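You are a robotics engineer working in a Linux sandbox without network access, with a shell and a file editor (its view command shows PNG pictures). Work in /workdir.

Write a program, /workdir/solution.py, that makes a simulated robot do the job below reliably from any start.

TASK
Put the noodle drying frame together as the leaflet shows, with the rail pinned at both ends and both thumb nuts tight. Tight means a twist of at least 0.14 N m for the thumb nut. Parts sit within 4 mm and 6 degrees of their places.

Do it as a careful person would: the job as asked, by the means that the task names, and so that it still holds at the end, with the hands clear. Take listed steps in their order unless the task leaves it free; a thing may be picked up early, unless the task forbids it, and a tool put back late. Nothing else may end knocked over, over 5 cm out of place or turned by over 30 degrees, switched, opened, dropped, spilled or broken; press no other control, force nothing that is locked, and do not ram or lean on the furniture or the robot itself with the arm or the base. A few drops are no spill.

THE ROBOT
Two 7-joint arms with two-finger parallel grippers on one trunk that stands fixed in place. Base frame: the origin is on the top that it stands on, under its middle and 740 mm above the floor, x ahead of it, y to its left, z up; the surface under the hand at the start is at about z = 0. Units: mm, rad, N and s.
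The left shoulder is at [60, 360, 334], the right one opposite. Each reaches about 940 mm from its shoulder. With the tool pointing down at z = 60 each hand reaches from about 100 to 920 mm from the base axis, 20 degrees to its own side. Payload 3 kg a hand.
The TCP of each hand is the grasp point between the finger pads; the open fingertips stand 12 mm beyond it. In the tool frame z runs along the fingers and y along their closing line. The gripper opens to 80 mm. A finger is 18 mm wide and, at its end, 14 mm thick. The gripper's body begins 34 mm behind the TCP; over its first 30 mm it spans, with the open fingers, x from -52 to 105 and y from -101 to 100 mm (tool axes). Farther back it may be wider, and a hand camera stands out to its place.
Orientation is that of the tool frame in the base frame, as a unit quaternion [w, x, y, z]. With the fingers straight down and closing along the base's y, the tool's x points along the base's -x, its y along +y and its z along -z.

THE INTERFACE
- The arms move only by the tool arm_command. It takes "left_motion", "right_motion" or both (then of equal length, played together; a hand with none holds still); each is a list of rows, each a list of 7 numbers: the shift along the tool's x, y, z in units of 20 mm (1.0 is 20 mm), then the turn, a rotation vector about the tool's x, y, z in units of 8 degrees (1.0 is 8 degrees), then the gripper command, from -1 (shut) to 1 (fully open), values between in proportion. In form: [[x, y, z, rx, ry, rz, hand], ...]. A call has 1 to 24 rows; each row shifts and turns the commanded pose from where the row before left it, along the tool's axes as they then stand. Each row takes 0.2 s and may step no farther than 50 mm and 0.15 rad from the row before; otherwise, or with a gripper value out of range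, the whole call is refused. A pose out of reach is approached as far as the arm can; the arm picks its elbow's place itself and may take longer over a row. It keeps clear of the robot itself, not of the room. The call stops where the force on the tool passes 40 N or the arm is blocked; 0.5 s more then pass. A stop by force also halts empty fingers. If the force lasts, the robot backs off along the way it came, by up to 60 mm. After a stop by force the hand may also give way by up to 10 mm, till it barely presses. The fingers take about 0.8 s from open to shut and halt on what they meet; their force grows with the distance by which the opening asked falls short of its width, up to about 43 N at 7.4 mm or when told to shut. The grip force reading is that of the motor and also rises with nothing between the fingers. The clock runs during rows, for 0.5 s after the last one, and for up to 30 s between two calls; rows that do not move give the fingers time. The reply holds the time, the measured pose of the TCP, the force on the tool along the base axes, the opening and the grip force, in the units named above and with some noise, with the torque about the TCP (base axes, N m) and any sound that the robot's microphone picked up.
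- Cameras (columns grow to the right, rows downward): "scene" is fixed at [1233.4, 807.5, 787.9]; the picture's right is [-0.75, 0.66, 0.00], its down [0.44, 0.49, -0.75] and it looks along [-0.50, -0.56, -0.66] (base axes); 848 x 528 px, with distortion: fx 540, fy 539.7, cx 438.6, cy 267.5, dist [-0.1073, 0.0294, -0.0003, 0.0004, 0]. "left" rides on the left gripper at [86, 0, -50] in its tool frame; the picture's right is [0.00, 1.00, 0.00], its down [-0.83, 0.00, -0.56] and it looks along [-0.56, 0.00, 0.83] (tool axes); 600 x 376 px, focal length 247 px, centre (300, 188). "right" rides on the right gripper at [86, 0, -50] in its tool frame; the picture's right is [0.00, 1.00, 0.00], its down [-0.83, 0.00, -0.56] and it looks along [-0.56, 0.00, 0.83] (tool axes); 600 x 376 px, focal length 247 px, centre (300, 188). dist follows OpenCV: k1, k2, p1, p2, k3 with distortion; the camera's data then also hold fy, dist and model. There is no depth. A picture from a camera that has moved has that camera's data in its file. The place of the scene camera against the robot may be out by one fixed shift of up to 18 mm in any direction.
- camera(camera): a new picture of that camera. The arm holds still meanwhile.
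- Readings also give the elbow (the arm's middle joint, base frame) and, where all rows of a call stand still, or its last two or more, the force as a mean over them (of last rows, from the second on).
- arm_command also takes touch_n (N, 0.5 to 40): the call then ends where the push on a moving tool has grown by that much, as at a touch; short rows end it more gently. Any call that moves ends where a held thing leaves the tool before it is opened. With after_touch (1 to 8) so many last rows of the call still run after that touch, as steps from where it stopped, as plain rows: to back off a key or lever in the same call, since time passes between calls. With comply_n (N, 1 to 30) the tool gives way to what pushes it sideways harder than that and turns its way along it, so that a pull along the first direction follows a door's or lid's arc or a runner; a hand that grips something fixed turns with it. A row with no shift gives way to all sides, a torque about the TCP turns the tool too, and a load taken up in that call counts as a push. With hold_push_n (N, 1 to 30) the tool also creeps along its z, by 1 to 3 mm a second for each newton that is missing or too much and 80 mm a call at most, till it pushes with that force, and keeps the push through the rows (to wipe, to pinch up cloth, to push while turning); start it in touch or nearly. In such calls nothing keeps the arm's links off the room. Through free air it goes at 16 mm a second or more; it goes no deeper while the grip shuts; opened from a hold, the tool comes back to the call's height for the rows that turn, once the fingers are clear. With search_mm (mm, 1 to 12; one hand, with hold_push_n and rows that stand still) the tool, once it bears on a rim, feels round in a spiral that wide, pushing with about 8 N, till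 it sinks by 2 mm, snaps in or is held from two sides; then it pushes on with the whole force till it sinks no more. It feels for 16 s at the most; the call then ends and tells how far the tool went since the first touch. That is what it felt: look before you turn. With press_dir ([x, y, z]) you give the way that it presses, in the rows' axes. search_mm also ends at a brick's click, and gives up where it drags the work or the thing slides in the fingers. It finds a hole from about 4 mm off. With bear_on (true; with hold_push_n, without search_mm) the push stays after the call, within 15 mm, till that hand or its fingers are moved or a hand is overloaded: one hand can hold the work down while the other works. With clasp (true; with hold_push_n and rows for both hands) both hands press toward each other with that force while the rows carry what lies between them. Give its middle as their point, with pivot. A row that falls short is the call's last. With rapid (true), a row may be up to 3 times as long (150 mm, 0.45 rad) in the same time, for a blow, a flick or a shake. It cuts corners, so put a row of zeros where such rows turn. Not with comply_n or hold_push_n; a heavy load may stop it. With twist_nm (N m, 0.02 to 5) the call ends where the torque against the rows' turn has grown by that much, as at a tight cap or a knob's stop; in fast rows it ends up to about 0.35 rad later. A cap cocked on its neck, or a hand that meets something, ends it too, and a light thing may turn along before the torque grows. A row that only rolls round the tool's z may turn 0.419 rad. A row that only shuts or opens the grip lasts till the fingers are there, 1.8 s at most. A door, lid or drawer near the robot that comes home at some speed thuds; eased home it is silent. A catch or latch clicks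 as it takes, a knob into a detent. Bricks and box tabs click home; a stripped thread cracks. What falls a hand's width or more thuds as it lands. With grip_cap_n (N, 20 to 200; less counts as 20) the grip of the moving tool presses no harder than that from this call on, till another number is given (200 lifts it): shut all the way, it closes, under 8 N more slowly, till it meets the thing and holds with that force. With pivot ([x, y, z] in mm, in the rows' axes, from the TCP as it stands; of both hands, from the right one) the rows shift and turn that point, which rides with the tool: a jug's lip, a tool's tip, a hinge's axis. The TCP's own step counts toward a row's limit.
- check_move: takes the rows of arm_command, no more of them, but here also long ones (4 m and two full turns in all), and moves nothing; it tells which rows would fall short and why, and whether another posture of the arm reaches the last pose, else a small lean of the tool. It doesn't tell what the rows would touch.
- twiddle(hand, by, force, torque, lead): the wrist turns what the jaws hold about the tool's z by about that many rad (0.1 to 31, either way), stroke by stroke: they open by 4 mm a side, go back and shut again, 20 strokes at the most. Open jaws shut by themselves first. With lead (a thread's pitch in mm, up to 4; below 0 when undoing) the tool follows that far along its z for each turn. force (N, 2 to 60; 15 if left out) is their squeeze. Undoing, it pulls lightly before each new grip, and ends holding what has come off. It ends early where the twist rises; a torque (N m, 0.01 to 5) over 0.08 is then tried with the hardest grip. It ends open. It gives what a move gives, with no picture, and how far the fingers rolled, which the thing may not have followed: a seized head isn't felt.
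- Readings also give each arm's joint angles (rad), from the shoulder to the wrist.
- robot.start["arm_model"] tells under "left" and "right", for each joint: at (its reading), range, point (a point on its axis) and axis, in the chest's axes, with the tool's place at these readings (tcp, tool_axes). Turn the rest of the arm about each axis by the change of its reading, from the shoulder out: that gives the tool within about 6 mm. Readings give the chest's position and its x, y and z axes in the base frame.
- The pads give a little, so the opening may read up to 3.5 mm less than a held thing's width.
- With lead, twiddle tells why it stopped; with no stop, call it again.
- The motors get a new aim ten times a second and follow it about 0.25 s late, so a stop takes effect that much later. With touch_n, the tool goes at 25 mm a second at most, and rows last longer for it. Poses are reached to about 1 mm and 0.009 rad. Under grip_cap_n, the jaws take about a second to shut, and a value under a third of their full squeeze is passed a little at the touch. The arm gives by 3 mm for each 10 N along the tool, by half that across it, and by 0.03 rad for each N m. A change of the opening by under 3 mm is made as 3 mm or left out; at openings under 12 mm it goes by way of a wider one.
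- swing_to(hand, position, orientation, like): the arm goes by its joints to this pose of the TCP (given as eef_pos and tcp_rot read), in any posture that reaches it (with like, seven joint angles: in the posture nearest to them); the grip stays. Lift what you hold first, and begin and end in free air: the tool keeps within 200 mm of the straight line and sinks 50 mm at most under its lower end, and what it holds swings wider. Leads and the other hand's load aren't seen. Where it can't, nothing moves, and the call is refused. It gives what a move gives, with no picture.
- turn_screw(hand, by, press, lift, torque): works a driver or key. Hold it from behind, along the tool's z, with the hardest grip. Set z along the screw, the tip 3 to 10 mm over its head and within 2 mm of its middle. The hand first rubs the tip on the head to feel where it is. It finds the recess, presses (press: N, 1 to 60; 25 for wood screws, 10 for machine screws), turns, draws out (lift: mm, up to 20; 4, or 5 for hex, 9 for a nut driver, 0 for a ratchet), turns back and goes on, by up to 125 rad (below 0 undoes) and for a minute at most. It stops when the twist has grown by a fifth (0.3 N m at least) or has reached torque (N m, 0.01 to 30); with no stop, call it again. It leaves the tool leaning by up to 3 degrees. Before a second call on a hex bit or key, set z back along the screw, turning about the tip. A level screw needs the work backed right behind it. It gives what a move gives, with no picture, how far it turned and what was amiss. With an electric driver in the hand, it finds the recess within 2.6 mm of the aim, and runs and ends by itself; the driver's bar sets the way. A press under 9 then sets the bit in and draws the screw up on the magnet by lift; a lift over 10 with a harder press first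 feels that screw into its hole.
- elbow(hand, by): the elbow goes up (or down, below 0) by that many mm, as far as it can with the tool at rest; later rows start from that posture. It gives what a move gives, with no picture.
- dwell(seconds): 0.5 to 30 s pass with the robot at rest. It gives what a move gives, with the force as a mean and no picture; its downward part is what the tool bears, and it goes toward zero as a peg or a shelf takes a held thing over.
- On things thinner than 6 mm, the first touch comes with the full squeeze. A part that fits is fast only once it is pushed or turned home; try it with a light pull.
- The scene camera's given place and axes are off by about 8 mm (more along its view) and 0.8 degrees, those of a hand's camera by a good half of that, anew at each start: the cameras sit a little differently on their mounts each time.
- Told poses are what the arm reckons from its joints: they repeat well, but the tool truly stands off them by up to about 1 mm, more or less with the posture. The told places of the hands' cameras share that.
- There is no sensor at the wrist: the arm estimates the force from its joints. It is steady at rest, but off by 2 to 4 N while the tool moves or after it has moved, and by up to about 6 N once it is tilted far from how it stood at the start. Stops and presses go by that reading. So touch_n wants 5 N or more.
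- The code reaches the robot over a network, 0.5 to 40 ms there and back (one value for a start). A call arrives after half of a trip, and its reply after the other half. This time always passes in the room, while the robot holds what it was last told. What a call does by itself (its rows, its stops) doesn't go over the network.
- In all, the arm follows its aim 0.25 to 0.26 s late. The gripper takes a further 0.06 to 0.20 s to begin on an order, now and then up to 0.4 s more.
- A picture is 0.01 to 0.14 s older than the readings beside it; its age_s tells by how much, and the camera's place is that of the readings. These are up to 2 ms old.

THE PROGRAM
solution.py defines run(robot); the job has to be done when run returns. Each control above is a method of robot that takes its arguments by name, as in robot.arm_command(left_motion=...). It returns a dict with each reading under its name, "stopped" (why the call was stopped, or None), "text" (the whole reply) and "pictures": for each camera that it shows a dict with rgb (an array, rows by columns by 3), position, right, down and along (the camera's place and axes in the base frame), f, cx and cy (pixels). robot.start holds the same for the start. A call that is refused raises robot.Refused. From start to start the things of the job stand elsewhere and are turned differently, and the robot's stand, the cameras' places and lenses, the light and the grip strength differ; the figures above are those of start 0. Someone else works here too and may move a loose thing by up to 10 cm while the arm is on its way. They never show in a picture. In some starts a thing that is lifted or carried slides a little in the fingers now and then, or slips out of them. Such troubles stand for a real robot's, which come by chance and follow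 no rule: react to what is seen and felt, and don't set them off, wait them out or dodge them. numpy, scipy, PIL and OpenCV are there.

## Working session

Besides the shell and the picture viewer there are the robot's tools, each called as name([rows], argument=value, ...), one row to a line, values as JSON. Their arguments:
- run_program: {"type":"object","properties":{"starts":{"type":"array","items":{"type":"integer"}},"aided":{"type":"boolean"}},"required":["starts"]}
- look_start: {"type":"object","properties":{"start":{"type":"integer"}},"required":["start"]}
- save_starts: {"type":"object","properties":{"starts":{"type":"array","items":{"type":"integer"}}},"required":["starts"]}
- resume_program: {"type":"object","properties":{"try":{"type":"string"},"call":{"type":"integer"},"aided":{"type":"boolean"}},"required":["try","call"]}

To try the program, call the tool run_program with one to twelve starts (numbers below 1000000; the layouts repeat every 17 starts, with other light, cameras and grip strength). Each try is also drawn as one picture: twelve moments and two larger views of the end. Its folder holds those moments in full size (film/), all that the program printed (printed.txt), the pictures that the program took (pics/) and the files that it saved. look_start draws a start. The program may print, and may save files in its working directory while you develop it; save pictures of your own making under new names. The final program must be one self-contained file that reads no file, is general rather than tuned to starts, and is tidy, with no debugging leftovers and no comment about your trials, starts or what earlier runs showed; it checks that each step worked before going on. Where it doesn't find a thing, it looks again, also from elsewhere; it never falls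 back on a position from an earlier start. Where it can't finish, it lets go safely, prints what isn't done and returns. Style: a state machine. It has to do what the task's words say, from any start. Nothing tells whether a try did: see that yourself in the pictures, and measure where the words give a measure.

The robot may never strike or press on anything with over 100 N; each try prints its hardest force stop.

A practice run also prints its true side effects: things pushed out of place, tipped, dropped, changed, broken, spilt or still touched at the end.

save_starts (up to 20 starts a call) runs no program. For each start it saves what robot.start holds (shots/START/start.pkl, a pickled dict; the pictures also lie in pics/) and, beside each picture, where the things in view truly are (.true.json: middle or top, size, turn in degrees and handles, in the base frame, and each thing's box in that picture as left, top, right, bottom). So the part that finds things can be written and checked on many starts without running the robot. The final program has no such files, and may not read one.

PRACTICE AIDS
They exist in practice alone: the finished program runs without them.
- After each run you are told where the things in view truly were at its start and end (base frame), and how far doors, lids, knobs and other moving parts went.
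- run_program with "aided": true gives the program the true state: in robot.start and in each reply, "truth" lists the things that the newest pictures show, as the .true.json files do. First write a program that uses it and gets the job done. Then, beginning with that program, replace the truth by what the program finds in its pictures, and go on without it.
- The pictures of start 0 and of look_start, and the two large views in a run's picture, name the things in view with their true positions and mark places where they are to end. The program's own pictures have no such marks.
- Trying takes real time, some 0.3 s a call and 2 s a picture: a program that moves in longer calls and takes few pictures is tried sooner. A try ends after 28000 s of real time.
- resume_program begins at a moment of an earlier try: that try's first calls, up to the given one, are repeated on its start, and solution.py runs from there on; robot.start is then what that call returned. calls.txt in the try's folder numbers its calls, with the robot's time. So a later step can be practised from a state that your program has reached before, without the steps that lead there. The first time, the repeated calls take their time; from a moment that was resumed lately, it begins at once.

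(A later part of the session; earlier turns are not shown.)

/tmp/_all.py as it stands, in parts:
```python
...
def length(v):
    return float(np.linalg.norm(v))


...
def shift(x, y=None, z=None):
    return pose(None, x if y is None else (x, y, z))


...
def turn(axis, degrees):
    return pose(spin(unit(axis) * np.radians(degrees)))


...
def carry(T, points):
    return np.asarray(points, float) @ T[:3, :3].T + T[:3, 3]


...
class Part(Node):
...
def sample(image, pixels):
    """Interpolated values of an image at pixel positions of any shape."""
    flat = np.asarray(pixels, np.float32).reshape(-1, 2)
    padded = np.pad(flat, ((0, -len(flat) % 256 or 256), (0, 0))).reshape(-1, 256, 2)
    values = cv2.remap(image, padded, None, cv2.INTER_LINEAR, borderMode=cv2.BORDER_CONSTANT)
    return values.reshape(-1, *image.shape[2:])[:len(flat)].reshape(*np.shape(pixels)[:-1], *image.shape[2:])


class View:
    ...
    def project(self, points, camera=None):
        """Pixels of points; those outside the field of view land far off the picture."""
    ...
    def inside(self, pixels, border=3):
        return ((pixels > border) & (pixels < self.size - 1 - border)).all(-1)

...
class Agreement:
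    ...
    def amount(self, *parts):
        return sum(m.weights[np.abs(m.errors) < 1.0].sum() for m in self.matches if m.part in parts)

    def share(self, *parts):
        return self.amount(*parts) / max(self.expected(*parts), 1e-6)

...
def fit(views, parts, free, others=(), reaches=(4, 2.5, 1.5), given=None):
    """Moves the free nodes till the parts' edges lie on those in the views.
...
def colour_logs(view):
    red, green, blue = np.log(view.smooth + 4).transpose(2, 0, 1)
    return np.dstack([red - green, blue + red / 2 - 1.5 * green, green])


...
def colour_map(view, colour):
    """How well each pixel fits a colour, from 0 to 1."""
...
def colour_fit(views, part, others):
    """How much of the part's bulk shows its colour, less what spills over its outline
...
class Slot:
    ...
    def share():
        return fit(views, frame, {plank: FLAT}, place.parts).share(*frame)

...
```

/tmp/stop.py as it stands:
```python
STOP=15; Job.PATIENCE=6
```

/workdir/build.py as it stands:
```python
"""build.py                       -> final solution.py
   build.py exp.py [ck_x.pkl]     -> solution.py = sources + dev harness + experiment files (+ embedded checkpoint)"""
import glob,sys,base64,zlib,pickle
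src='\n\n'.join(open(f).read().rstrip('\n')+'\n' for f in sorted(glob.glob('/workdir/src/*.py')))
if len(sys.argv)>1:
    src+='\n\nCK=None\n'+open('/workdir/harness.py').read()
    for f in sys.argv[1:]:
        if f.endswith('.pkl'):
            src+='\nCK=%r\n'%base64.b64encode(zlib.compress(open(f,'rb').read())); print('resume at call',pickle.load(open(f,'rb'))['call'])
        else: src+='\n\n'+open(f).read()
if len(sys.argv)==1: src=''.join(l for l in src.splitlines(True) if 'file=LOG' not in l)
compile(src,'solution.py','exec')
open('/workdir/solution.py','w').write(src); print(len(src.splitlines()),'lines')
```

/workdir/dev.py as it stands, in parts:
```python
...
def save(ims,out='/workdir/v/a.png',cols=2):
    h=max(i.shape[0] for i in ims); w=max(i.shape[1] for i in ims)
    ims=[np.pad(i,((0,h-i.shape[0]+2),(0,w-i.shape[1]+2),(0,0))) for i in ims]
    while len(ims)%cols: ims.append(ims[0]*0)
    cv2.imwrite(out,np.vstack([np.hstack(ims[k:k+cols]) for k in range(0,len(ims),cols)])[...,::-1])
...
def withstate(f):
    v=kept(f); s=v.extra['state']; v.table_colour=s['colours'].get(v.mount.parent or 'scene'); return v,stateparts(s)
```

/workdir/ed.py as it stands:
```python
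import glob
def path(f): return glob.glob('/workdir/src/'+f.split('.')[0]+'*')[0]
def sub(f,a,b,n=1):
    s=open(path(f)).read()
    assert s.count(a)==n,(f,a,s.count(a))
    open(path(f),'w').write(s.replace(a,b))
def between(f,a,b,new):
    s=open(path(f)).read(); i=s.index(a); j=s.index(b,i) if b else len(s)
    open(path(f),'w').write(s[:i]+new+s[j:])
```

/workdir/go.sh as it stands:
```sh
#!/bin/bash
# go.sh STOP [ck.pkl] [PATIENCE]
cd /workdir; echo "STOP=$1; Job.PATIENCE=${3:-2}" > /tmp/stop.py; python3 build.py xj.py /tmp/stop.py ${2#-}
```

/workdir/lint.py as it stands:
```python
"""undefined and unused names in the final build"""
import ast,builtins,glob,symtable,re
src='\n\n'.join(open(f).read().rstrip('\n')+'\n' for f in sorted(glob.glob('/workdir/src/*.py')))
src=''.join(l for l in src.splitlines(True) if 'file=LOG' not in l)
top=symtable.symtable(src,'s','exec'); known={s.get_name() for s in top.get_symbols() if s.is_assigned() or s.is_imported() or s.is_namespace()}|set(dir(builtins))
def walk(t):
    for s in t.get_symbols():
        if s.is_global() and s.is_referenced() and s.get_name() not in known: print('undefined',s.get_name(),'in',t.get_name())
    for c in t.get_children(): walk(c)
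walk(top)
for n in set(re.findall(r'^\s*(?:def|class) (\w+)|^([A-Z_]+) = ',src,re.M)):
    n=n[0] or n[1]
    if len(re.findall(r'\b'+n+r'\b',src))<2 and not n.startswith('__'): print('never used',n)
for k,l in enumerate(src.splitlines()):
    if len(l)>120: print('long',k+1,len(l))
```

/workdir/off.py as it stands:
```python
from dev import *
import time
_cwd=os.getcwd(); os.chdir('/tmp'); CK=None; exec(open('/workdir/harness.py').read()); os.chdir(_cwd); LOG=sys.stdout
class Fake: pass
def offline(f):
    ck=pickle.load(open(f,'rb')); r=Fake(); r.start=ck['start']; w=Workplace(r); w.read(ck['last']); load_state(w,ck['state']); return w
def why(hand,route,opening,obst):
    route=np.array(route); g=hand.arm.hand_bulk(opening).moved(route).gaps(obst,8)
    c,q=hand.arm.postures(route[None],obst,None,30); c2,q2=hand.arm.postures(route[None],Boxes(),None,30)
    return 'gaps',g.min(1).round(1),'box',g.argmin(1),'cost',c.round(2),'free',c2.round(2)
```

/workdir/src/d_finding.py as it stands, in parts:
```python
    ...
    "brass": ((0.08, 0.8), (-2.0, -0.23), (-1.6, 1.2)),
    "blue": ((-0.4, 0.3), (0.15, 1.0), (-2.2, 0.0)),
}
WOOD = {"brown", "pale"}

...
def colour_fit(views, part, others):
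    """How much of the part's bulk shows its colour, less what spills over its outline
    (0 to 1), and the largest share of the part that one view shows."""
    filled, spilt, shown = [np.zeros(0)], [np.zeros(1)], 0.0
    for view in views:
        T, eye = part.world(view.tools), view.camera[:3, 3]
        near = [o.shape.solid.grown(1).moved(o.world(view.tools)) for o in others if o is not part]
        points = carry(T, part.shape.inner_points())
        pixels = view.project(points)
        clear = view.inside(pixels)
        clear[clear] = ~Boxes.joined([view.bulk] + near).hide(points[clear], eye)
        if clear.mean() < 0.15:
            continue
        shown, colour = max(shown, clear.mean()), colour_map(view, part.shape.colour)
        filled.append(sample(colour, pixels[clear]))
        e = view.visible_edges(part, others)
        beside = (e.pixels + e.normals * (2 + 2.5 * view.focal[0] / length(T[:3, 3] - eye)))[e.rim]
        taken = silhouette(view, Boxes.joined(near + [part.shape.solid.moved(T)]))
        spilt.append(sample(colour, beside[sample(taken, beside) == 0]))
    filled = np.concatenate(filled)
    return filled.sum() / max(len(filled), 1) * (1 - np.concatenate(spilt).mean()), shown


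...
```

```bash
cd /workdir && cat > t_.py <<'E'
from off import *
import dev; dev.six=six
def both_(run,n):
    out=[]
    for k in n:
        f=glob.glob(f'/workdir/runs/{run}/v{k:03d}?.pkl')[0]; out.append(withstate(f))
    return [v for v,_ in out],out[0][1]
ims=[]
for n in ((25,26),(47,48)):
    views,parts=both_('033_start34',n)
    parts=[p for p in parts if p.kind!='rail']+[Part('rail',shift(516,-416,10)@turn(Z,-.3))]
    if not any(p.kind=='rod' and length(p.local[:2,3]-(620,-305))<9 for p in parts): parts.append(Part('rod',shift(620.5,-304.3,16)@turn(Z,167)))
    for p in parts:
        if p.kind in('rail','rod') and p.parent is None and p.local[1,3]<-290:
            b=p.local
            r=fit(views,[p],{p:(2,2,.3,.1,.1,1.5)},parts)
            print(n,p.kind,p.local[:2,3].round(),'share %.2f amount %.0f'%(r.share(p),r.amount(p)),'close',np.round(colour_fit(views[:1],p,parts),2),'scene',np.round(colour_fit(views[1:],p,parts),2),'both',np.round(colour_fit(views,p,parts),2))
    rail=[p for p in parts if p.kind=='rail'][0]; v=views[0]
    pts=carry(rail.local,np.outer(np.linspace(-140,140,8),X)+10*Z); logs=colour_logs(v)-v.table_colour
    print(v.table_colour)
    print(sample(logs,v.project(pts)).T.round(2))
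    print(sample(logs,v.project(pts-(0,35,20))).T.round(2))
    print(sample(v.smooth,v.project(pts)).T.round())
    ims+=[views[0].rgb,np.dstack([(colour_map(views[0],'brown')*255).astype(np.uint8)]*3)]
save(ims)
E
python3 t_.py
```

```text
(25, 26) rod [ 620. -309.] share 0.44 amount 57 close [0.35 0.47] scene [0.99 0.45] both [0.64 0.47]
(25, 26) rod [ 607. -344.] share 0.81 amount 111 close [0.65 0.45] scene [0.95 0.32] both [0.78 0.45]
(25, 26) rail [ 516. -417.] share 0.82 amount 81 close [0.02 1.  ] scene [0. 0.] both [0.02 1.  ]
[-0.21 -0.2   4.83]
[[0.26 0.21 0.21 0.21 0.21 0.21 0.3  0.37]
 [0.2  0.2  0.2  0.2  0.2  0.2  0.21 0.2 ]
 [0.55 0.73 0.73 0.73 0.73 0.73 0.64 0.32]]
[[0.21 0.18 0.2  0.2  0.17 0.12 0.09 0.04]
 [0.16 0.14 0.16 0.15 0.13 0.09 0.07 0.03]
 [0.62 0.39 0.5  0.47 0.32 0.26 0.17 0.07]]
[[224. 254. 254. 255. 255. 255. 255. 198.]
 [213. 254. 255. 255. 255. 255. 233. 169.]
 [207. 255. 254. 255. 255. 255. 224. 155.]]
(47, 48) rod [ 608. -343.] share 0.79 amount 117 close [0.31 0.94] scene [0.9  0.28] both [0.45 0.94]
(47, 48) rail [ 517. -416.] share 0.85 amount 77 close [0.02 1.  ] scene [0. 0.] both [0.02 1.  ]
(47, 48) rod [ 621. -305.] share 0.75 amount 108 close [0.3  0.61] scene [0.87 0.48] both [0.55 0.61]
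[-0.2  -0.19  4.8 ]
[[0.23 0.2  0.2  0.2  0.2  0.22 0.32 0.36]
 [0.19 0.19 0.19 0.19 0.2  0.18 0.2  0.19]
 [0.46 0.76 0.76 0.76 0.76 0.74 0.54 0.26]]
[[0.2  0.17 0.19 0.18 0.14 0.11 0.08 0.04]
 [0.16 0.13 0.15 0.14 0.11 0.09 0.06 0.03]
 [0.6  0.34 0.46 0.44 0.31 0.23 0.16 0.08]]
[[195. 255. 254. 254. 255. 255. 231. 181.]
 [188. 255. 254. 255. 255. 250. 204. 153.]
 [183. 255. 254. 254. 255. 243. 194. 140.]]
```

View /workdir/v/a.png

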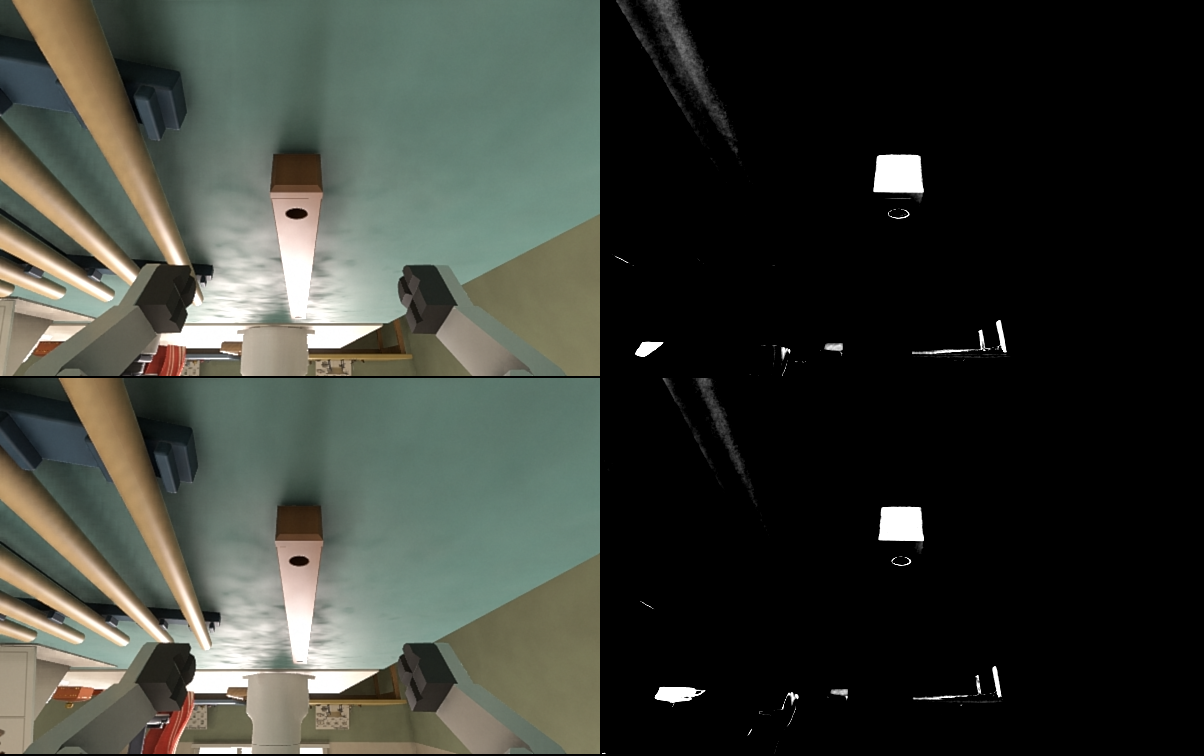

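```bash
cd /workdir && cat > e_.py <<'E'
from ed import *
sub('d_','''(-2.2, 0.0)),
}''','''(-2.2, 0.0)),
    "glare": ((0.08, 0.6), (0.06, 0.5), (0.1, 3.0)),
}''')
sub('d_','''(0 to 1), and the largest share of the part that one view shows."""''','''(0 to 1), and the largest share of the part that one view shows free of glare."""''')
sub('d_','''        clear = view.inside(pixels)
        clear[clear] = ~Boxes''','''        clear = view.inside(pixels) & (sample(colour_map(view, "glare"), pixels) < 0.5)
        clear[clear] = ~Boxes''')
E
python3 e_.py && sed -i "s/colour_map(views\[0\],'brown')/colour_map(views[0],'glare')/; /print(sample/d" t_.py && python3 t_.py
```

```text
(25, 26) rod [ 620. -309.] share 0.44 amount 57 close [0.47 0.34] scene [0.99 0.45] both [0.74 0.45]
(25, 26) rod [ 607. -344.] share 0.81 amount 111 close [0.92 0.31] scene [0.95 0.32] both [0.94 0.32]
(25, 26) rail [ 516. -417.] share 0.82 amount 81 close [0. 0.] scene [0. 0.] both [0. 0.]
[-0.21 -0.2   4.83]
(47, 48) rod [ 608. -343.] share 0.79 amount 117 close [0.9  0.32] scene [0.9  0.28] both [0.9  0.32]
(47, 48) rail [ 517. -416.] share 0.85 amount 77 close [0. 0.] scene [0. 0.] both [0. 0.]
(47, 48) rod [ 621. -305.] share 0.75 amount 108 close [0.71 0.24] scene [0.87 0.48] both [0.82 0.48]
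[-0.2  -0.19  4.8 ]
```

```bash
cd /workdir && ./go.sh 15 - 6 && python3 lint.py 2>&1 | tail -5; df -h /workdir | tail -1
```

```text
2734 lines
/dev/vda        252G   16G   66G  20% /
```

run_program(starts=[30,64,38,55,34,52,56,57,48,49,50,63], aided=true)

```text
start 30: the program ran to its end; ended at 1290 s after 688 calls; force stops 0; side effects: none; picture: runs/034_start30/film.png
truly, at the start (base frame, mm): frame plank middle [636.0, 103.0, 14.0], turned 81.0 degrees; frame upright middle [772.0, 321.0, 8.0], turned 11.0 degrees; notched arm middle [612.0, 532.0, 11.0], turned -92.0 degrees; locking pin middle [757.0, 119.0, 24.0], turned -170.0 degrees; frame upright middle [716.0, 415.0, 8.0], turned -5.0 degrees; notched arm middle [735.0, 643.0, 11.0], turned -64.0 degrees; locking pin middle [752.0, 237.0, 24.0], turned -6.0 degrees; frame rail middle [800.0, 100.0, 10.0], turned 90.0 degrees; drying rod middle [681.0, -325.0, 16.0], turned 172.0 degrees; drying rod middle [687.0, -286.0, 16.0], turned 172.0 degrees; drying rod middle [693.0, -242.0, 16.0], turned 172.0 degrees; drying rod middle [699.0, -201.0, 16.0], turned 172.0 degrees; drying rod middle [705.0, -159.0, 16.0], turned 172.0 degrees; drying rod middle [711.0, -118.0, 16.0], turned 172.0 degrees; thumb nut middle [854.0, -29.0, 8.0], turned -12.0 degrees; thumb nut middle [893.0, 72.0, 8.0], turned 74.0 degrees
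truly, at the end (base frame, mm): frame plank middle [637.0, 101.0, 14.0], turned 81.0 degrees; frame upright middle [618.0, -13.0, 118.0], turned -98.0 degrees; notched arm middle [656.0, 214.0, 209.0], turned -100.0 degrees; locking pin middle [614.0, -31.0, 101.0], turned 17.0 degrees; frame upright middle [656.0, 214.0, 118.0], turned -101.0 degrees; notched arm middle [618.0, -13.0, 209.0], turned -98.0 degrees; locking pin middle [659.0, 232.0, 101.0], turned -10.0 degrees; frame rail middle [637.0, 100.0, 97.0], turned 80.0 degrees; drying rod middle [575.0, 110.0, 217.0], turned -99.0 degrees; drying rod middle [698.0, 91.0, 217.0], turned -99.0 degrees; drying rod middle [668.0, 95.0, 217.0], turned -100.0 degrees; drying rod middle [605.0, 106.0, 217.0], turned -99.0 degrees; drying rod middle [727.0, 84.0, 217.0], turned -99.0 degrees; drying rod middle [546.0, 116.0, 217.0], turned -100.0 degrees; thumb nut middle [618.0, -13.0, 228.0], turned -110.0 degrees; thumb nut middle [656.0, 214.0, 228.0], turned -178.0 degrees
Trouble: the pin cannot be brought to its place as it is held.
Trouble: the pin cannot be brought to its place as it is held.
The frame is together.

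start 64: the program ran to its end; ended at 1196 s after 599 calls; force stops 0; side effects: none; picture: runs/034_start64/film.png
truly, at the start (base frame, mm): frame plank middle [636.0, 103.0, 14.0], turned 81.0 degrees; frame upright middle [772.0, 321.0, 8.0], turned 11.0 degrees; notched arm middle [612.0, 532.0, 11.0], turned -92.0 degrees; locking pin middle [757.0, 119.0, 24.0], turned -170.0 degrees; frame upright middle [716.0, 415.0, 8.0], turned -5.0 degrees; notched arm middle [735.0, 643.0, 11.0], turned -64.0 degrees; locking pin middle [752.0, 237.0, 24.0], turned -6.0 degrees; frame rail middle [800.0, 100.0, 10.0], turned 90.0 degrees; drying rod middle [681.0, -325.0, 16.0], turned 172.0 degrees; drying rod middle [687.0, -286.0, 16.0], turned 172.0 degrees; drying rod middle [693.0, -242.0, 16.0], turned 172.0 degrees; drying rod middle [699.0, -201.0, 16.0], turned 172.0 degrees; drying rod middle [705.0, -159.0, 16.0], turned 172.0 degrees; drying rod middle [711.0, -118.0, 16.0], turned 172.0 degrees; thumb nut middle [854.0, -29.0, 8.0], turned -12.0 degrees; thumb nut middle [893.0, 72.0, 8.0], turned 74.0 degrees
truly, at the end (base frame, mm): frame plank middle [637.0, 102.0, 14.0], turned 81.0 degrees; frame upright middle [619.0, -12.0, 118.0], turned -101.0 degrees; notched arm middle [618.0, -11.0, 209.0], turned -101.0 degrees; locking pin middle [616.0, -30.0, 101.0], turned 60.0 degrees; frame upright middle [656.0, 216.0, 118.0], turned -101.0 degrees; notched arm middle [656.0, 216.0, 209.0], turned -99.0 degrees; locking pin middle [659.0, 233.0, 101.0], turned -18.0 degrees; frame rail middle [637.0, 101.0, 97.0], turned 81.0 degrees; drying rod middle [669.0, 96.0, 217.0], turned -99.0 degrees; drying rod middle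 [698.0, 92.0, 217.0], turned -99.0 degrees; drying rod middle [606.0, 107.0, 217.0], turned -99.0 degrees; drying rod middle [727.0, 85.0, 217.0], turned -99.0 degrees; drying rod middle [576.0, 110.0, 217.0], turned -99.0 degrees; drying rod middle [546.0, 117.0, 217.0], turned -99.0 degrees; thumb nut middle [619.0, -12.0, 228.0], turned -98.0 degrees; thumb nut middle [656.0, 216.0, 228.0], turned -168.0 degrees
The frame is together.

start 38: the program ran to its end; ended at 1615 s after 862 calls; force stops 0; side effects: none; picture: runs/034_start38/film.png
truly, at the start (base frame, mm): frame plank middle [385.0, -127.0, 14.0], turned -84.0 degrees; frame upright middle [439.0, 116.0, 8.0], turned 13.0 degrees; notched arm middle [420.0, 272.0, 11.0], turned 90.0 degrees; locking pin middle [519.0, 45.0, 24.0], turned -21.0 degrees; frame upright middle [447.0, 207.0, 8.0], turned 6.0 degrees; notched arm middle [288.0, 415.0, 11.0], turned 105.0 degrees; locking pin middle [598.0, 114.0, 24.0], turned -104.0 degrees; frame rail middle [502.0, -160.0, 10.0], turned 90.0 degrees; drying rod middle [425.0, -568.0, 16.0], turned -179.0 degrees; drying rod middle [424.0, -529.0, 16.0], turned -179.0 degrees; drying rod middle [423.0, -485.0, 16.0], turned -179.0 degrees; drying rod middle [422.0, -443.0, 16.0], turned -179.0 degrees; drying rod middle [421.0, -401.0, 16.0], turned -179.0 degrees; drying rod middle [420.0, -359.0, 16.0], turned -179.0 degrees; thumb nut middle [583.0, -216.0, 8.0], turned 2.0 degrees; thumb nut middle [584.0, -148.0, 8.0], turned -72.0 degrees
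truly, at the end (base frame, mm): frame plank middle [387.0, -126.0, 14.0], turned -84.0 degrees; frame upright middle [398.0, -240.0, 118.0], turned 95.0 degrees; notched arm middle [375.0, -12.0, 209.0], turned 95.0 degrees; locking pin middle [401.0, -260.0, 101.0], turned -14.0 degrees; frame upright middle [375.0, -12.0, 118.0], turned -85.0 degrees; notched arm middle [398.0, -240.0, 209.0], turned -85.0 degrees; frame rail middle [387.0, -126.0, 97.0], turned 96.0 degrees; drying rod middle [479.0, -119.0, 217.0], turned -84.0 degrees; drying rod middle [448.0, -121.0, 217.0], turned -84.0 degrees; drying rod middle [419.0, -123.0, 217.0], turned -84.0 degrees; drying rod middle [355.0, -130.0, 217.0], turned -84.0 degrees; drying rod middle [325.0, -133.0, 217.0], turned 96.0 degrees; drying rod middle [296.0, -137.0, 217.0], turned -84.0 degrees; thumb nut middle [398.0, -240.0, 228.0], turned 2.0 degrees; thumb nut middle [375.0, -12.0, 228.0], turned -38.0 degrees
Trouble: the upright has slipped out of the fingers.
The frame is together.

start 55: the program ran to its end; ended at 1469 s after 800 calls; force stops 0; side effects: none; picture: runs/034_start55/film.png
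truly, at the start (base frame, mm): frame plank middle [385.0, -127.0, 14.0], turned -84.0 degrees; frame upright middle [439.0, 116.0, 8.0], turned 13.0 degrees; notched arm middle [420.0, 272.0, 11.0], turned 90.0 degrees; locking pin middle [519.0, 45.0, 24.0], turned -21.0 degrees; frame upright middle [447.0, 207.0, 8.0], turned 6.0 degrees; notched arm middle [288.0, 415.0, 11.0], turned 105.0 degrees; locking pin middle [598.0, 114.0, 24.0], turned -104.0 degrees; frame rail middle [502.0, -160.0, 10.0], turned 90.0 degrees; drying rod middle [425.0, -568.0, 16.0], turned -179.0 degrees; drying rod middle [424.0, -529.0, 16.0], turned -179.0 degrees; drying rod middle [423.0, -485.0, 16.0], turned -179.0 degrees; drying rod middle [422.0, -443.0, 16.0], turned -179.0 degrees; drying rod middle [421.0, -401.0, 16.0], turned -179.0 degrees; drying rod middle [420.0, -359.0, 16.0], turned -179.0 degrees; thumb nut middle [583.0, -216.0, 8.0], turned 2.0 degrees; thumb nut middle [584.0, -148.0, 8.0], turned -72.0 degrees
truly, at the end (base frame, mm): frame plank middle [386.0, -110.0, 14.0], turned -84.0 degrees; frame upright middle [375.0, 4.0, 118.0], turned -86.0 degrees; notched arm middle [374.0, 4.0, 209.0], turned 95.0 degrees; locking pin middle [373.0, 23.0, 101.0], turned 152.0 degrees; frame upright middle [398.0, -225.0, 118.0], turned -86.0 degrees; notched arm middle [398.0, -225.0, 209.0], turned 95.0 degrees; locking pin middle [400.0, -242.0, 101.0], turned -113.0 degrees; frame rail middle [386.0, -109.0, 97.0], turned 96.0 degrees; drying rod middle [448.0, -102.0, 217.0], turned -84.0 degrees; drying rod middle [418.0, -106.0, 217.0], turned -84.0 degrees; drying rod middle [325.0, -116.0, 217.0], turned -84.0 degrees; drying rod middle [355.0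, -113.0, 217.0], turned -84.0 degrees; drying rod middle [478.0, -101.0, 217.0], turned 96.0 degrees; drying rod middle [295.0, -120.0, 217.0], turned -84.0 degrees; thumb nut middle [375.0, 4.0, 228.0], turned 51.0 degrees; thumb nut middle [398.0, -225.0, 228.0], turned -113.0 degrees
Trouble: something has been moved.
Trouble: the rail has slipped out of the fingers.
Trouble: the rod cannot be brought to its place as it is held.
The frame is together.

start 34: the program ran to its end; ended at 1358 s after 728 calls; force stops 0; side effects: none; picture: runs/034_start34/film.png
truly, at the start (base frame, mm): frame plank middle [641.0, 121.0, 14.0], turned 84.0 degrees; frame upright middle [718.0, 329.0, 8.0], turned 1.0 degrees; notched arm middle [669.0, 643.0, 11.0], turned 90.0 degrees; locking pin middle [787.0, 139.0, 9.0], turned -140.0 degrees; frame upright middle [710.0, 417.0, 8.0], turned 14.0 degrees; notched arm middle [657.0, 548.0, 11.0], turned 70.0 degrees; locking pin middle [833.0, 271.0, 24.0], turned -141.0 degrees; frame rail middle [750.0, 127.0, 10.0], turned 87.0 degrees; drying rod middle [611.0, -346.0, 16.0], turned 167.0 degrees; drying rod middle [620.0, -307.0, 16.0], turned 167.0 degrees; drying rod middle [631.0, -264.0, 16.0], turned 167.0 degrees; drying rod middle [640.0, -223.0, 16.0], turned 167.0 degrees; drying rod middle [650.0, -182.0, 16.0], turned 167.0 degrees; drying rod middle [659.0, -141.0, 16.0], turned 167.0 degrees; thumb nut middle [870.0, 23.0, 8.0], turned 16.0 degrees; thumb nut middle [838.0, 87.0, 8.0], turned 0.0 degrees
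truly, at the end (base frame, mm): frame plank middle [645.0, 120.0, 14.0], turned 83.0 degrees; frame upright middle [631.0, 6.0, 118.0], turned -98.0 degrees; notched arm middle [630.0, 6.0, 209.0], turned 82.0 degrees; frame upright middle [658.0, 234.0, 118.0], turned -98.0 degrees; notched arm middle [658.0, 234.0, 209.0], turned 82.0 degrees; locking pin middle [628.0, -13.0, 101.0], turned 18.0 degrees; frame rail middle [644.0, 119.0, 97.0], turned 83.0 degrees; drying rod middle [676.0, 117.0, 217.0], turned -97.0 degrees; drying rod middle [706.0, 113.0, 217.0], turned -97.0 degrees; drying rod middle [583.0, 128.0, 217.0], turned -97.0 degrees; drying rod middle [553.0, 130.0, 217.0], turned 83.0 degrees; drying rod middle [736.0, 109.0, 217.0], turned -97.0 degrees; drying rod middle [613.0, 125.0, 217.0], turned -97.0 degrees; thumb nut middle [658.0, 234.0, 228.0], turned 173.0 degrees; thumb nut middle [631.0, 6.0, 228.0], turned 82.0 degrees
The frame is together.

start 52: the program ran to its end; ended at 1310 s after 706 calls; force stops 0; side effects: none; picture: runs/034_start52/film.png
truly, at the start (base frame, mm): frame plank middle [630.0, 128.0, 14.0], turned 84.0 degrees; frame upright middle [630.0, 364.0, 8.0], turned -6.0 degrees; notched arm middle [683.0, 531.0, 11.0], turned 98.0 degrees; locking pin middle [844.0, 123.0, 24.0], turned -23.0 degrees; frame upright middle [736.0, 450.0, 8.0], turned 1.0 degrees; notched arm middle [718.0, 643.0, 11.0], turned -103.0 degrees; locking pin middle [831.0, 294.0, 24.0], turned -75.0 degrees; frame rail middle [751.0, 101.0, 10.0], turned 87.0 degrees; drying rod middle [587.0, -319.0, 16.0], turned 179.0 degrees; drying rod middle [588.0, -279.0, 16.0], turned 179.0 degrees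; drying rod middle [589.0, -235.0, 16.0], turned 179.0 degrees; drying rod middle [590.0, -193.0, 16.0], turned 179.0 degrees; drying rod middle [591.0, -151.0, 16.0], turned 179.0 degrees; drying rod middle [592.0, -109.0, 16.0], turned 179.0 degrees; thumb nut middle [836.0, -82.0, 8.0], turned 78.0 degrees; thumb nut middle [801.0, 71.0, 8.0], turned -14.0 degrees
truly, at the end (base frame, mm): frame plank middle [632.0, 127.0, 14.0], turned 84.0 degrees; frame upright middle [643.0, 242.0, 118.0], turned -97.0 degrees; notched arm middle [620.0, 13.0, 209.0], turned 83.0 degrees; locking pin middle [618.0, -5.0, 101.0], turned 1.0 degrees; frame upright middle [620.0, 13.0, 118.0], turned -97.0 degrees; notched arm middle [643.0, 242.0, 209.0], turned -96.0 degrees; locking pin middle [644.0, 262.0, 101.0], turned -93.0 degrees; frame rail middle [632.0, 128.0, 97.0], turned 84.0 degrees; drying rod middle [540.0, 135.0, 217.0], turned -96.0 degrees; drying rod middle [600.0, 131.0, 217.0], turned -96.0 degrees; drying rod middle [570.0, 133.0, 217.0], turned -96.0 degrees; drying rod middle [723.0, 117.0, 217.0], turned -96.0 degrees; drying rod middle [694.0, 120.0, 217.0], turned -96.0 degrees; drying rod middle [664.0, 124.0, 217.0], turned -96.0 degrees; thumb nut middle [620.0, 13.0, 228.0], turned 25.0 degrees; thumb nut middle [643.0, 242.0, 228.0], turned 49.0 degrees
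Trouble: the pin cannot be brought to its place as it is held.
The frame is together.

start 56: the program ran to its end; ended at 1275 s after 645 calls; force stops 0; side effects: none; picture: runs/034_start56/film.png
truly, at the start (base frame, mm): frame plank middle [591.0, 135.0, 14.0], turned 104.0 degrees; frame upright middle [687.0, 360.0, 8.0], turned 9.0 degrees; notched arm middle [843.0, 459.0, 11.0], turned -176.0 degrees; locking pin middle [777.0, 270.0, 24.0], turned 166.0 degrees; frame upright middle [660.0, 474.0, 8.0], turned 0.0 degrees; notched arm middle [631.0, 707.0, 11.0], turned -165.0 degrees; locking pin middle [879.0, 316.0, 24.0], turned -168.0 degrees; frame rail middle [726.0, 143.0, 10.0], turned 87.0 degrees; drying rod middle [646.0, -307.0, 16.0], turned 169.0 degrees; drying rod middle [654.0, -268.0, 16.0], turned 169.0 degrees; drying rod middle [662.0, -225.0, 16.0], turned 169.0 degrees; drying rod middle [671.0, -183.0, 16.0], turned 169.0 degrees; drying rod middle [679.0, -142.0, 16.0], turned 169.0 degrees; drying rod middle [687.0, -101.0, 16.0], turned 169.0 degrees; thumb nut middle [778.0, 138.0, 8.0], turned -87.0 degrees; thumb nut middle [803.0, 59.0, 8.0], turned 100.0 degrees
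truly, at the end (base frame, mm): frame plank middle [596.0, 125.0, 14.0], turned 104.0 degrees; frame upright middle [569.0, 236.0, 118.0], turned -78.0 degrees; notched arm middle [623.0, 13.0, 209.0], turned 102.0 degrees; locking pin middle [564.0, 255.0, 101.0], turned 165.0 degrees; frame upright middle [623.0, 13.0, 118.0], turned -78.0 degrees; notched arm middle [569.0, 236.0, 209.0], turned 103.0 degrees; locking pin middle [628.0, -5.0, 101.0], turned 143.0 degrees; frame rail middle [596.0, 125.0, 97.0], turned 104.0 degrees; drying rod middle [565.0, 118.0, 217.0], turned -76.0 degrees; drying rod middle [656.0, 140.0, 217.0], turned -76.0 degrees; drying rod middle [627.0, 133.0, 217.0], turned -76.0 degrees; drying rod middle [536.0, 109.0, 217.0], turned -76.0 degrees; drying rod middle [507.0, 102.0, 217.0], turned 104.0 degrees; drying rod middle [685.0, 146.0, 217.0], turned 104.0 degrees; thumb nut middle [623.0, 13.0, 228.0], turned -106.0 degrees; thumb nut middle [569.0, 236.0, 228.0], turned 158.0 degrees
The frame is together.

start 57: the program ran to its end; ended at 1486 s after 785 calls; force stops 0; side effects: none; picture: runs/034_start57/film.png
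truly, at the start (base frame, mm): frame plank middle [643.0, 164.0, 14.0], turned 97.0 degrees; frame upright middle [672.0, 366.0, 8.0], turned 5.0 degrees; notched arm middle [682.0, 545.0, 11.0], turned 95.0 degrees; locking pin middle [860.0, 127.0, 24.0], turned 61.0 degrees; frame upright middle [703.0, 453.0, 8.0], turned -3.0 degrees; notched arm middle [523.0, 675.0, 11.0], turned -136.0 degrees; locking pin middle [813.0, 303.0, 24.0], turned 20.0 degrees; frame rail middle [755.0, 142.0, 10.0], turned 89.0 degrees; drying rod middle [657.0, -324.0, 16.0], turned 178.0 degrees; drying rod middle [659.0, -284.0, 16.0], turned 178.0 degrees; drying rod middle [661.0, -240.0, 16.0], turned 178.0 degrees; drying rod middle [663.0, -198.0, 16.0], turned 178.0 degrees; drying rod middle [665.0, -156.0, 16.0], turned 178.0 degrees; drying rod middle [666.0, -114.0, 16.0], turned 178.0 degrees; thumb nut middle [822.0, -23.0, 8.0], turned 51.0 degrees; thumb nut middle [806.0, 98.0, 8.0], turned 103.0 degrees
truly, at the end (base frame, mm): frame plank middle [643.0, 164.0, 14.0], turned 97.0 degrees; frame upright middle [657.0, 50.0, 118.0], turned -84.0 degrees; notched arm middle [628.0, 278.0, 209.0], turned 96.0 degrees; frame upright middle [629.0, 278.0, 118.0], turned -84.0 degrees; notched arm middle [657.0, 50.0, 209.0], turned 96.0 degrees; locking pin middle [626.0, 297.0, 101.0], turned 6.0 degrees; frame rail middle [643.0, 165.0, 97.0], turned 97.0 degrees; drying rod middle [551.0, 155.0, 217.0], turned -83.0 degrees; drying rod middle [611.0, 162.0, 217.0], turned -83.0 degrees; drying rod middle [581.0, 156.0, 217.0], turned 97.0 degrees; drying rod middle [675.0, 168.0, 217.0], turned -83.0 degrees; drying rod middle [734.0, 177.0, 217.0], turned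 -83.0 degrees; drying rod middle [704.0, 171.0, 217.0], turned 97.0 degrees; thumb nut middle [629.0, 278.0, 228.0], turned -26.0 degrees; thumb nut middle [657.0, 50.0, 228.0], turned 155.0 degrees
Trouble: the rod does not sit in its place.
Trouble: the rod does not sit in its place.
The frame is together.

start 48: the program ran to its end; ended at 1306 s after 736 calls; force stops 0; side effects: none; picture: runs/034_start48/film.png
truly, at the start (base frame, mm): frame plank middle [582.0, 142.0, 14.0], turned 92.0 degrees; frame upright middle [734.0, 365.0, 8.0], turned -7.0 degrees; notched arm middle [568.0, 539.0, 11.0], turned 92.0 degrees; locking pin middle [885.0, 132.0, 24.0], turned -113.0 degrees; frame upright middle [658.0, 458.0, 8.0], turned 0.0 degrees; notched arm middle [617.0, 662.0, 11.0], turned 99.0 degrees; locking pin middle [751.0, 210.0, 24.0], turned -61.0 degrees; frame rail middle [687.0, 142.0, 10.0], turned 90.0 degrees; drying rod middle [706.0, -294.0, 16.0], turned -175.0 degrees; drying rod middle [702.0, -255.0, 16.0], turned -175.0 degrees; drying rod middle [698.0, -211.0, 16.0], turned -175.0 degrees; drying rod middle [694.0, -169.0, 16.0], turned -175.0 degrees; drying rod middle [690.0, -127.0, 16.0], turned -175.0 degrees; drying rod middle [686.0, -85.0, 16.0], turned -175.0 degrees; thumb nut middle [776.0, 14.0, 8.0], turned 101.0 degrees; thumb nut middle [849.0, 68.0, 8.0], turned -87.0 degrees
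truly, at the end (base frame, mm): frame plank middle [586.0, 132.0, 14.0], turned 92.0 degrees; frame upright middle [582.0, 247.0, 118.0], turned -89.0 degrees; notched arm middle [582.0, 247.0, 209.0], turned 91.0 degrees; locking pin middle [582.0, 264.0, 101.0], turned -161.0 degrees; frame upright middle [591.0, 17.0, 118.0], turned -89.0 degrees; notched arm middle [591.0, 17.0, 209.0], turned 91.0 degrees; locking pin middle [591.0, -3.0, 101.0], turned 135.0 degrees; frame rail middle [586.0, 130.0, 97.0], turned 92.0 degrees; drying rod middle [648.0, 134.0, 217.0], turned 92.0 degrees; drying rod middle [554.0, 131.0, 217.0], turned -88.0 degrees; drying rod middle [618.0, 134.0, 217.0], turned -88.0 degrees; drying rod middle [524.0, 129.0, 217.0], turned -88.0 degrees; drying rod middle [679.0, 135.0, 217.0], turned -88.0 degrees; drying rod middle [494.0, 129.0, 217.0], turned -88.0 degrees; thumb nut middle [582.0, 247.0, 228.0], turned 178.0 degrees; thumb nut middle [591.0, 17.0, 228.0], turned -156.0 degrees
Trouble: the nut has slipped out of the fingers.
Trouble: the pin cannot be brought to its place as it is held.
Trouble: the pin cannot be brought to its place as it is held.
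The frame is together.

start 49: the program ran to its end; ended at 1151 s after 593 calls; force stops 0; side effects: none; picture: runs/034_start49/film.png
truly, at the start (base frame, mm): frame plank middle [567.0, 77.0, 14.0], turned 83.0 degrees; frame upright middle [690.0, 277.0, 8.0], turned 5.0 degrees; notched arm middle [714.0, 439.0, 11.0], turned 88.0 degrees; locking pin middle [801.0, 123.0, 26.0], turned 63.0 degrees; frame upright middle [742.0, 365.0, 8.0], turned 5.0 degrees; notched arm middle [754.0, 504.0, 11.0], turned 99.0 degrees; locking pin middle [832.0, 279.0, 24.0], turned -2.0 degrees; frame rail middle [724.0, 66.0, 10.0], turned 90.0 degrees; drying rod middle [694.0, -350.0, 16.0], turned 177.0 degrees; drying rod middle [696.0, -310.0, 16.0], turned 177.0 degrees; drying rod middle [698.0, -266.0, 16.0], turned 177.0 degrees; drying rod middle [701.0, -224.0, 16.0], turned 177.0 degrees; drying rod middle [703.0, -182.0, 16.0], turned 177.0 degrees; drying rod middle [706.0, -140.0, 16.0], turned 177.0 degrees; thumb nut middle [827.0, -57.0, 8.0], turned -59.0 degrees; thumb nut middle [773.0, -54.0, 8.0], turned -119.0 degrees
truly, at the end (base frame, mm): frame plank middle [568.0, 77.0, 14.0], turned 83.0 degrees; frame upright middle [583.0, 191.0, 118.0], turned -99.0 degrees; notched arm middle [553.0, -37.0, 209.0], turned 81.0 degrees; locking pin middle [550.0, -57.0, 101.0], turned -137.0 degrees; frame upright middle [553.0, -37.0, 118.0], turned -99.0 degrees; notched arm middle [583.0, 191.0, 209.0], turned 81.0 degrees; locking pin middle [586.0, 208.0, 101.0], turned -22.0 degrees; frame rail middle [568.0, 76.0, 97.0], turned 82.0 degrees; drying rod middle [629.0, 68.0, 217.0], turned -97.0 degrees; drying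 rod middle [536.0, 79.0, 217.0], turned -97.0 degrees; drying rod middle [659.0, 65.0, 217.0], turned -97.0 degrees; drying rod middle [600.0, 72.0, 217.0], turned -97.0 degrees; drying rod middle [506.0, 83.0, 217.0], turned -98.0 degrees; drying rod middle [476.0, 87.0, 217.0], turned -97.0 degrees; thumb nut middle [553.0, -37.0, 228.0], turned 157.0 degrees; thumb nut middle [583.0, 191.0, 228.0], turned -90.0 degrees
Trouble: the hand met something over the rail.
The frame is together.

start 50: the program ran to its end; ended at 1483 s after 757 calls; force stops 0; side effects: none; picture: runs/034_start50/film.png
truly, at the start (base frame, mm): frame plank middle [597.0, 170.0, 14.0], turned 77.0 degrees; frame upright middle [739.0, 376.0, 8.0], turned 6.0 degrees; notched arm middle [730.0, 539.0, 11.0], turned 92.0 degrees; locking pin middle [787.0, 90.0, 24.0], turned -112.0 degrees; frame upright middle [675.0, 454.0, 8.0], turned 5.0 degrees; notched arm middle [742.0, 645.0, 11.0], turned 120.0 degrees; locking pin middle [803.0, 301.0, 24.0], turned 145.0 degrees; frame rail middle [750.0, 150.0, 10.0], turned 90.0 degrees; drying rod middle [649.0, -326.0, 16.0], turned 178.0 degrees; drying rod middle [650.0, -286.0, 16.0], turned 178.0 degrees; drying rod middle [652.0, -242.0, 16.0], turned 178.0 degrees; drying rod middle [653.0, -200.0, 16.0], turned 178.0 degrees; drying rod middle [655.0, -158.0, 16.0], turned 178.0 degrees; drying rod middle [656.0, -116.0, 16.0], turned 178.0 degrees; thumb nut middle [723.0, -43.0, 8.0], turned -82.0 degrees; thumb nut middle [836.0, 60.0, 8.0], turned 5.0 degrees
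truly, at the end (base frame, mm): frame plank middle [599.0, 170.0, 14.0], turned 77.0 degrees; frame upright middle [573.0, 58.0, 118.0], turned -104.0 degrees; notched arm middle [573.0, 58.0, 209.0], turned 76.0 degrees; locking pin middle [569.0, 39.0, 101.0], turned -98.0 degrees; frame upright middle [625.0, 282.0, 118.0], turned -104.0 degrees; notched arm middle [625.0, 282.0, 209.0], turned 76.0 degrees; locking pin middle [629.0, 299.0, 101.0], turned 116.0 degrees; frame rail middle [599.0, 169.0, 97.0], turned 77.0 degrees; drying rod middle [568.0, 178.0, 217.0], turned -103.0 degrees; drying rod middle [630.0, 163.0, 217.0], turned 77.0 degrees; drying rod middle [509.0, 191.0, 217.0], turned -103.0 degrees; drying rod middle [538.0, 184.0, 217.0], turned -103.0 degrees; drying rod middle [688.0, 147.0, 217.0], turned -103.0 degrees; drying rod middle [659.0, 156.0, 217.0], turned -103.0 degrees; thumb nut middle [573.0, 58.0, 228.0], turned -157.0 degrees; thumb nut middle [625.0, 282.0, 228.0], turned -11.0 degrees
Trouble: the nut has slipped out of the fingers.
Trouble: the nut has slipped out of the fingers.
Trouble: the nut has slipped out of the fingers.
The frame is together.

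start 63: the program ran to its end; ended at 470 s after 332 calls; force stops 0; side effects: none; picture: runs/034_start63/film.png
truly, at the start (base frame, mm): frame plank middle [573.0, 166.0, 14.0], turned -102.0 degrees; frame upright middle [693.0, 375.0, 8.0], turned 9.0 degrees; notched arm middle [702.0, 519.0, 11.0], turned 88.0 degrees; locking pin middle [777.0, 228.0, 24.0], turned -174.0 degrees; frame upright middle [690.0, 448.0, 8.0], turned 3.0 degrees; notched arm middle [701.0, 713.0, 11.0], turned 139.0 degrees; locking pin middle [856.0, 272.0, 26.0], turned -103.0 degrees; frame rail middle [712.0, 152.0, 10.0], turned 98.0 degrees; drying rod middle [711.0, -284.0, 16.0], turned -161.0 degrees; drying rod middle [698.0, -247.0, 16.0], turned -161.0 degrees; drying rod middle [683.0, -205.0, 16.0], turned -161.0 degrees; drying rod middle [670.0, -165.0, 16.0], turned -161.0 degrees; drying rod middle [656.0, -125.0, 16.0], turned -161.0 degrees; drying rod middle [643.0, -86.0, 16.0], turned -161.0 degrees; thumb nut middle [825.0, 0.0, 8.0], turned -94.0 degrees; thumb nut middle [778.0, 141.0, 8.0], turned -17.0 degrees
truly, at the end (base frame, mm): frame plank middle [574.0, 166.0, 14.0], turned -102.0 degrees; frame upright middle [550.0, 54.0, 118.0], turned -102.0 degrees; notched arm middle [702.0, 519.0, 11.0], turned 88.0 degrees; locking pin middle [654.0, 125.0, 9.0], turned -15.0 degrees; frame upright middle [598.0, 279.0, 118.0], turned -102.0 degrees; notched arm middle [701.0, 713.0, 11.0], turned 139.0 degrees; frame rail middle [573.0, 165.0, 97.0], turned 78.0 degrees; drying rod middle [711.0, -284.0, 16.0], turned -161.0 degrees; drying rod middle [698.0, -247.0, 16.0], turned -161.0 degrees; drying rod middle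 [683.0, -205.0, 16.0], turned -161.0 degrees; drying rod middle [670.0, -165.0, 16.0], turned -161.0 degrees; drying rod middle [656.0, -125.0, 16.0], turned -161.0 degrees; drying rod middle [643.0, -86.0, 16.0], turned -161.0 degrees; thumb nut middle [825.0, 0.0, 8.0], turned -94.0 degrees; thumb nut middle [518.0, 661.0, 8.0], turned 41.0 degrees
Trouble: the pin has slipped out of the fingers.
Trouble: no pin can be taken to its place.
Trouble: no pin can be taken to its place.
Trouble: no pin can be taken to its place.
Trouble: no pin can be taken to its place.
Trouble: no pin can be taken to its place.
Trouble: no pin can be taken to its place.
Trouble: no pin can be taken to its place.
Not done: pin, arm, arm, nut, nut, rod, rod, rod, rod, rod, rod
```

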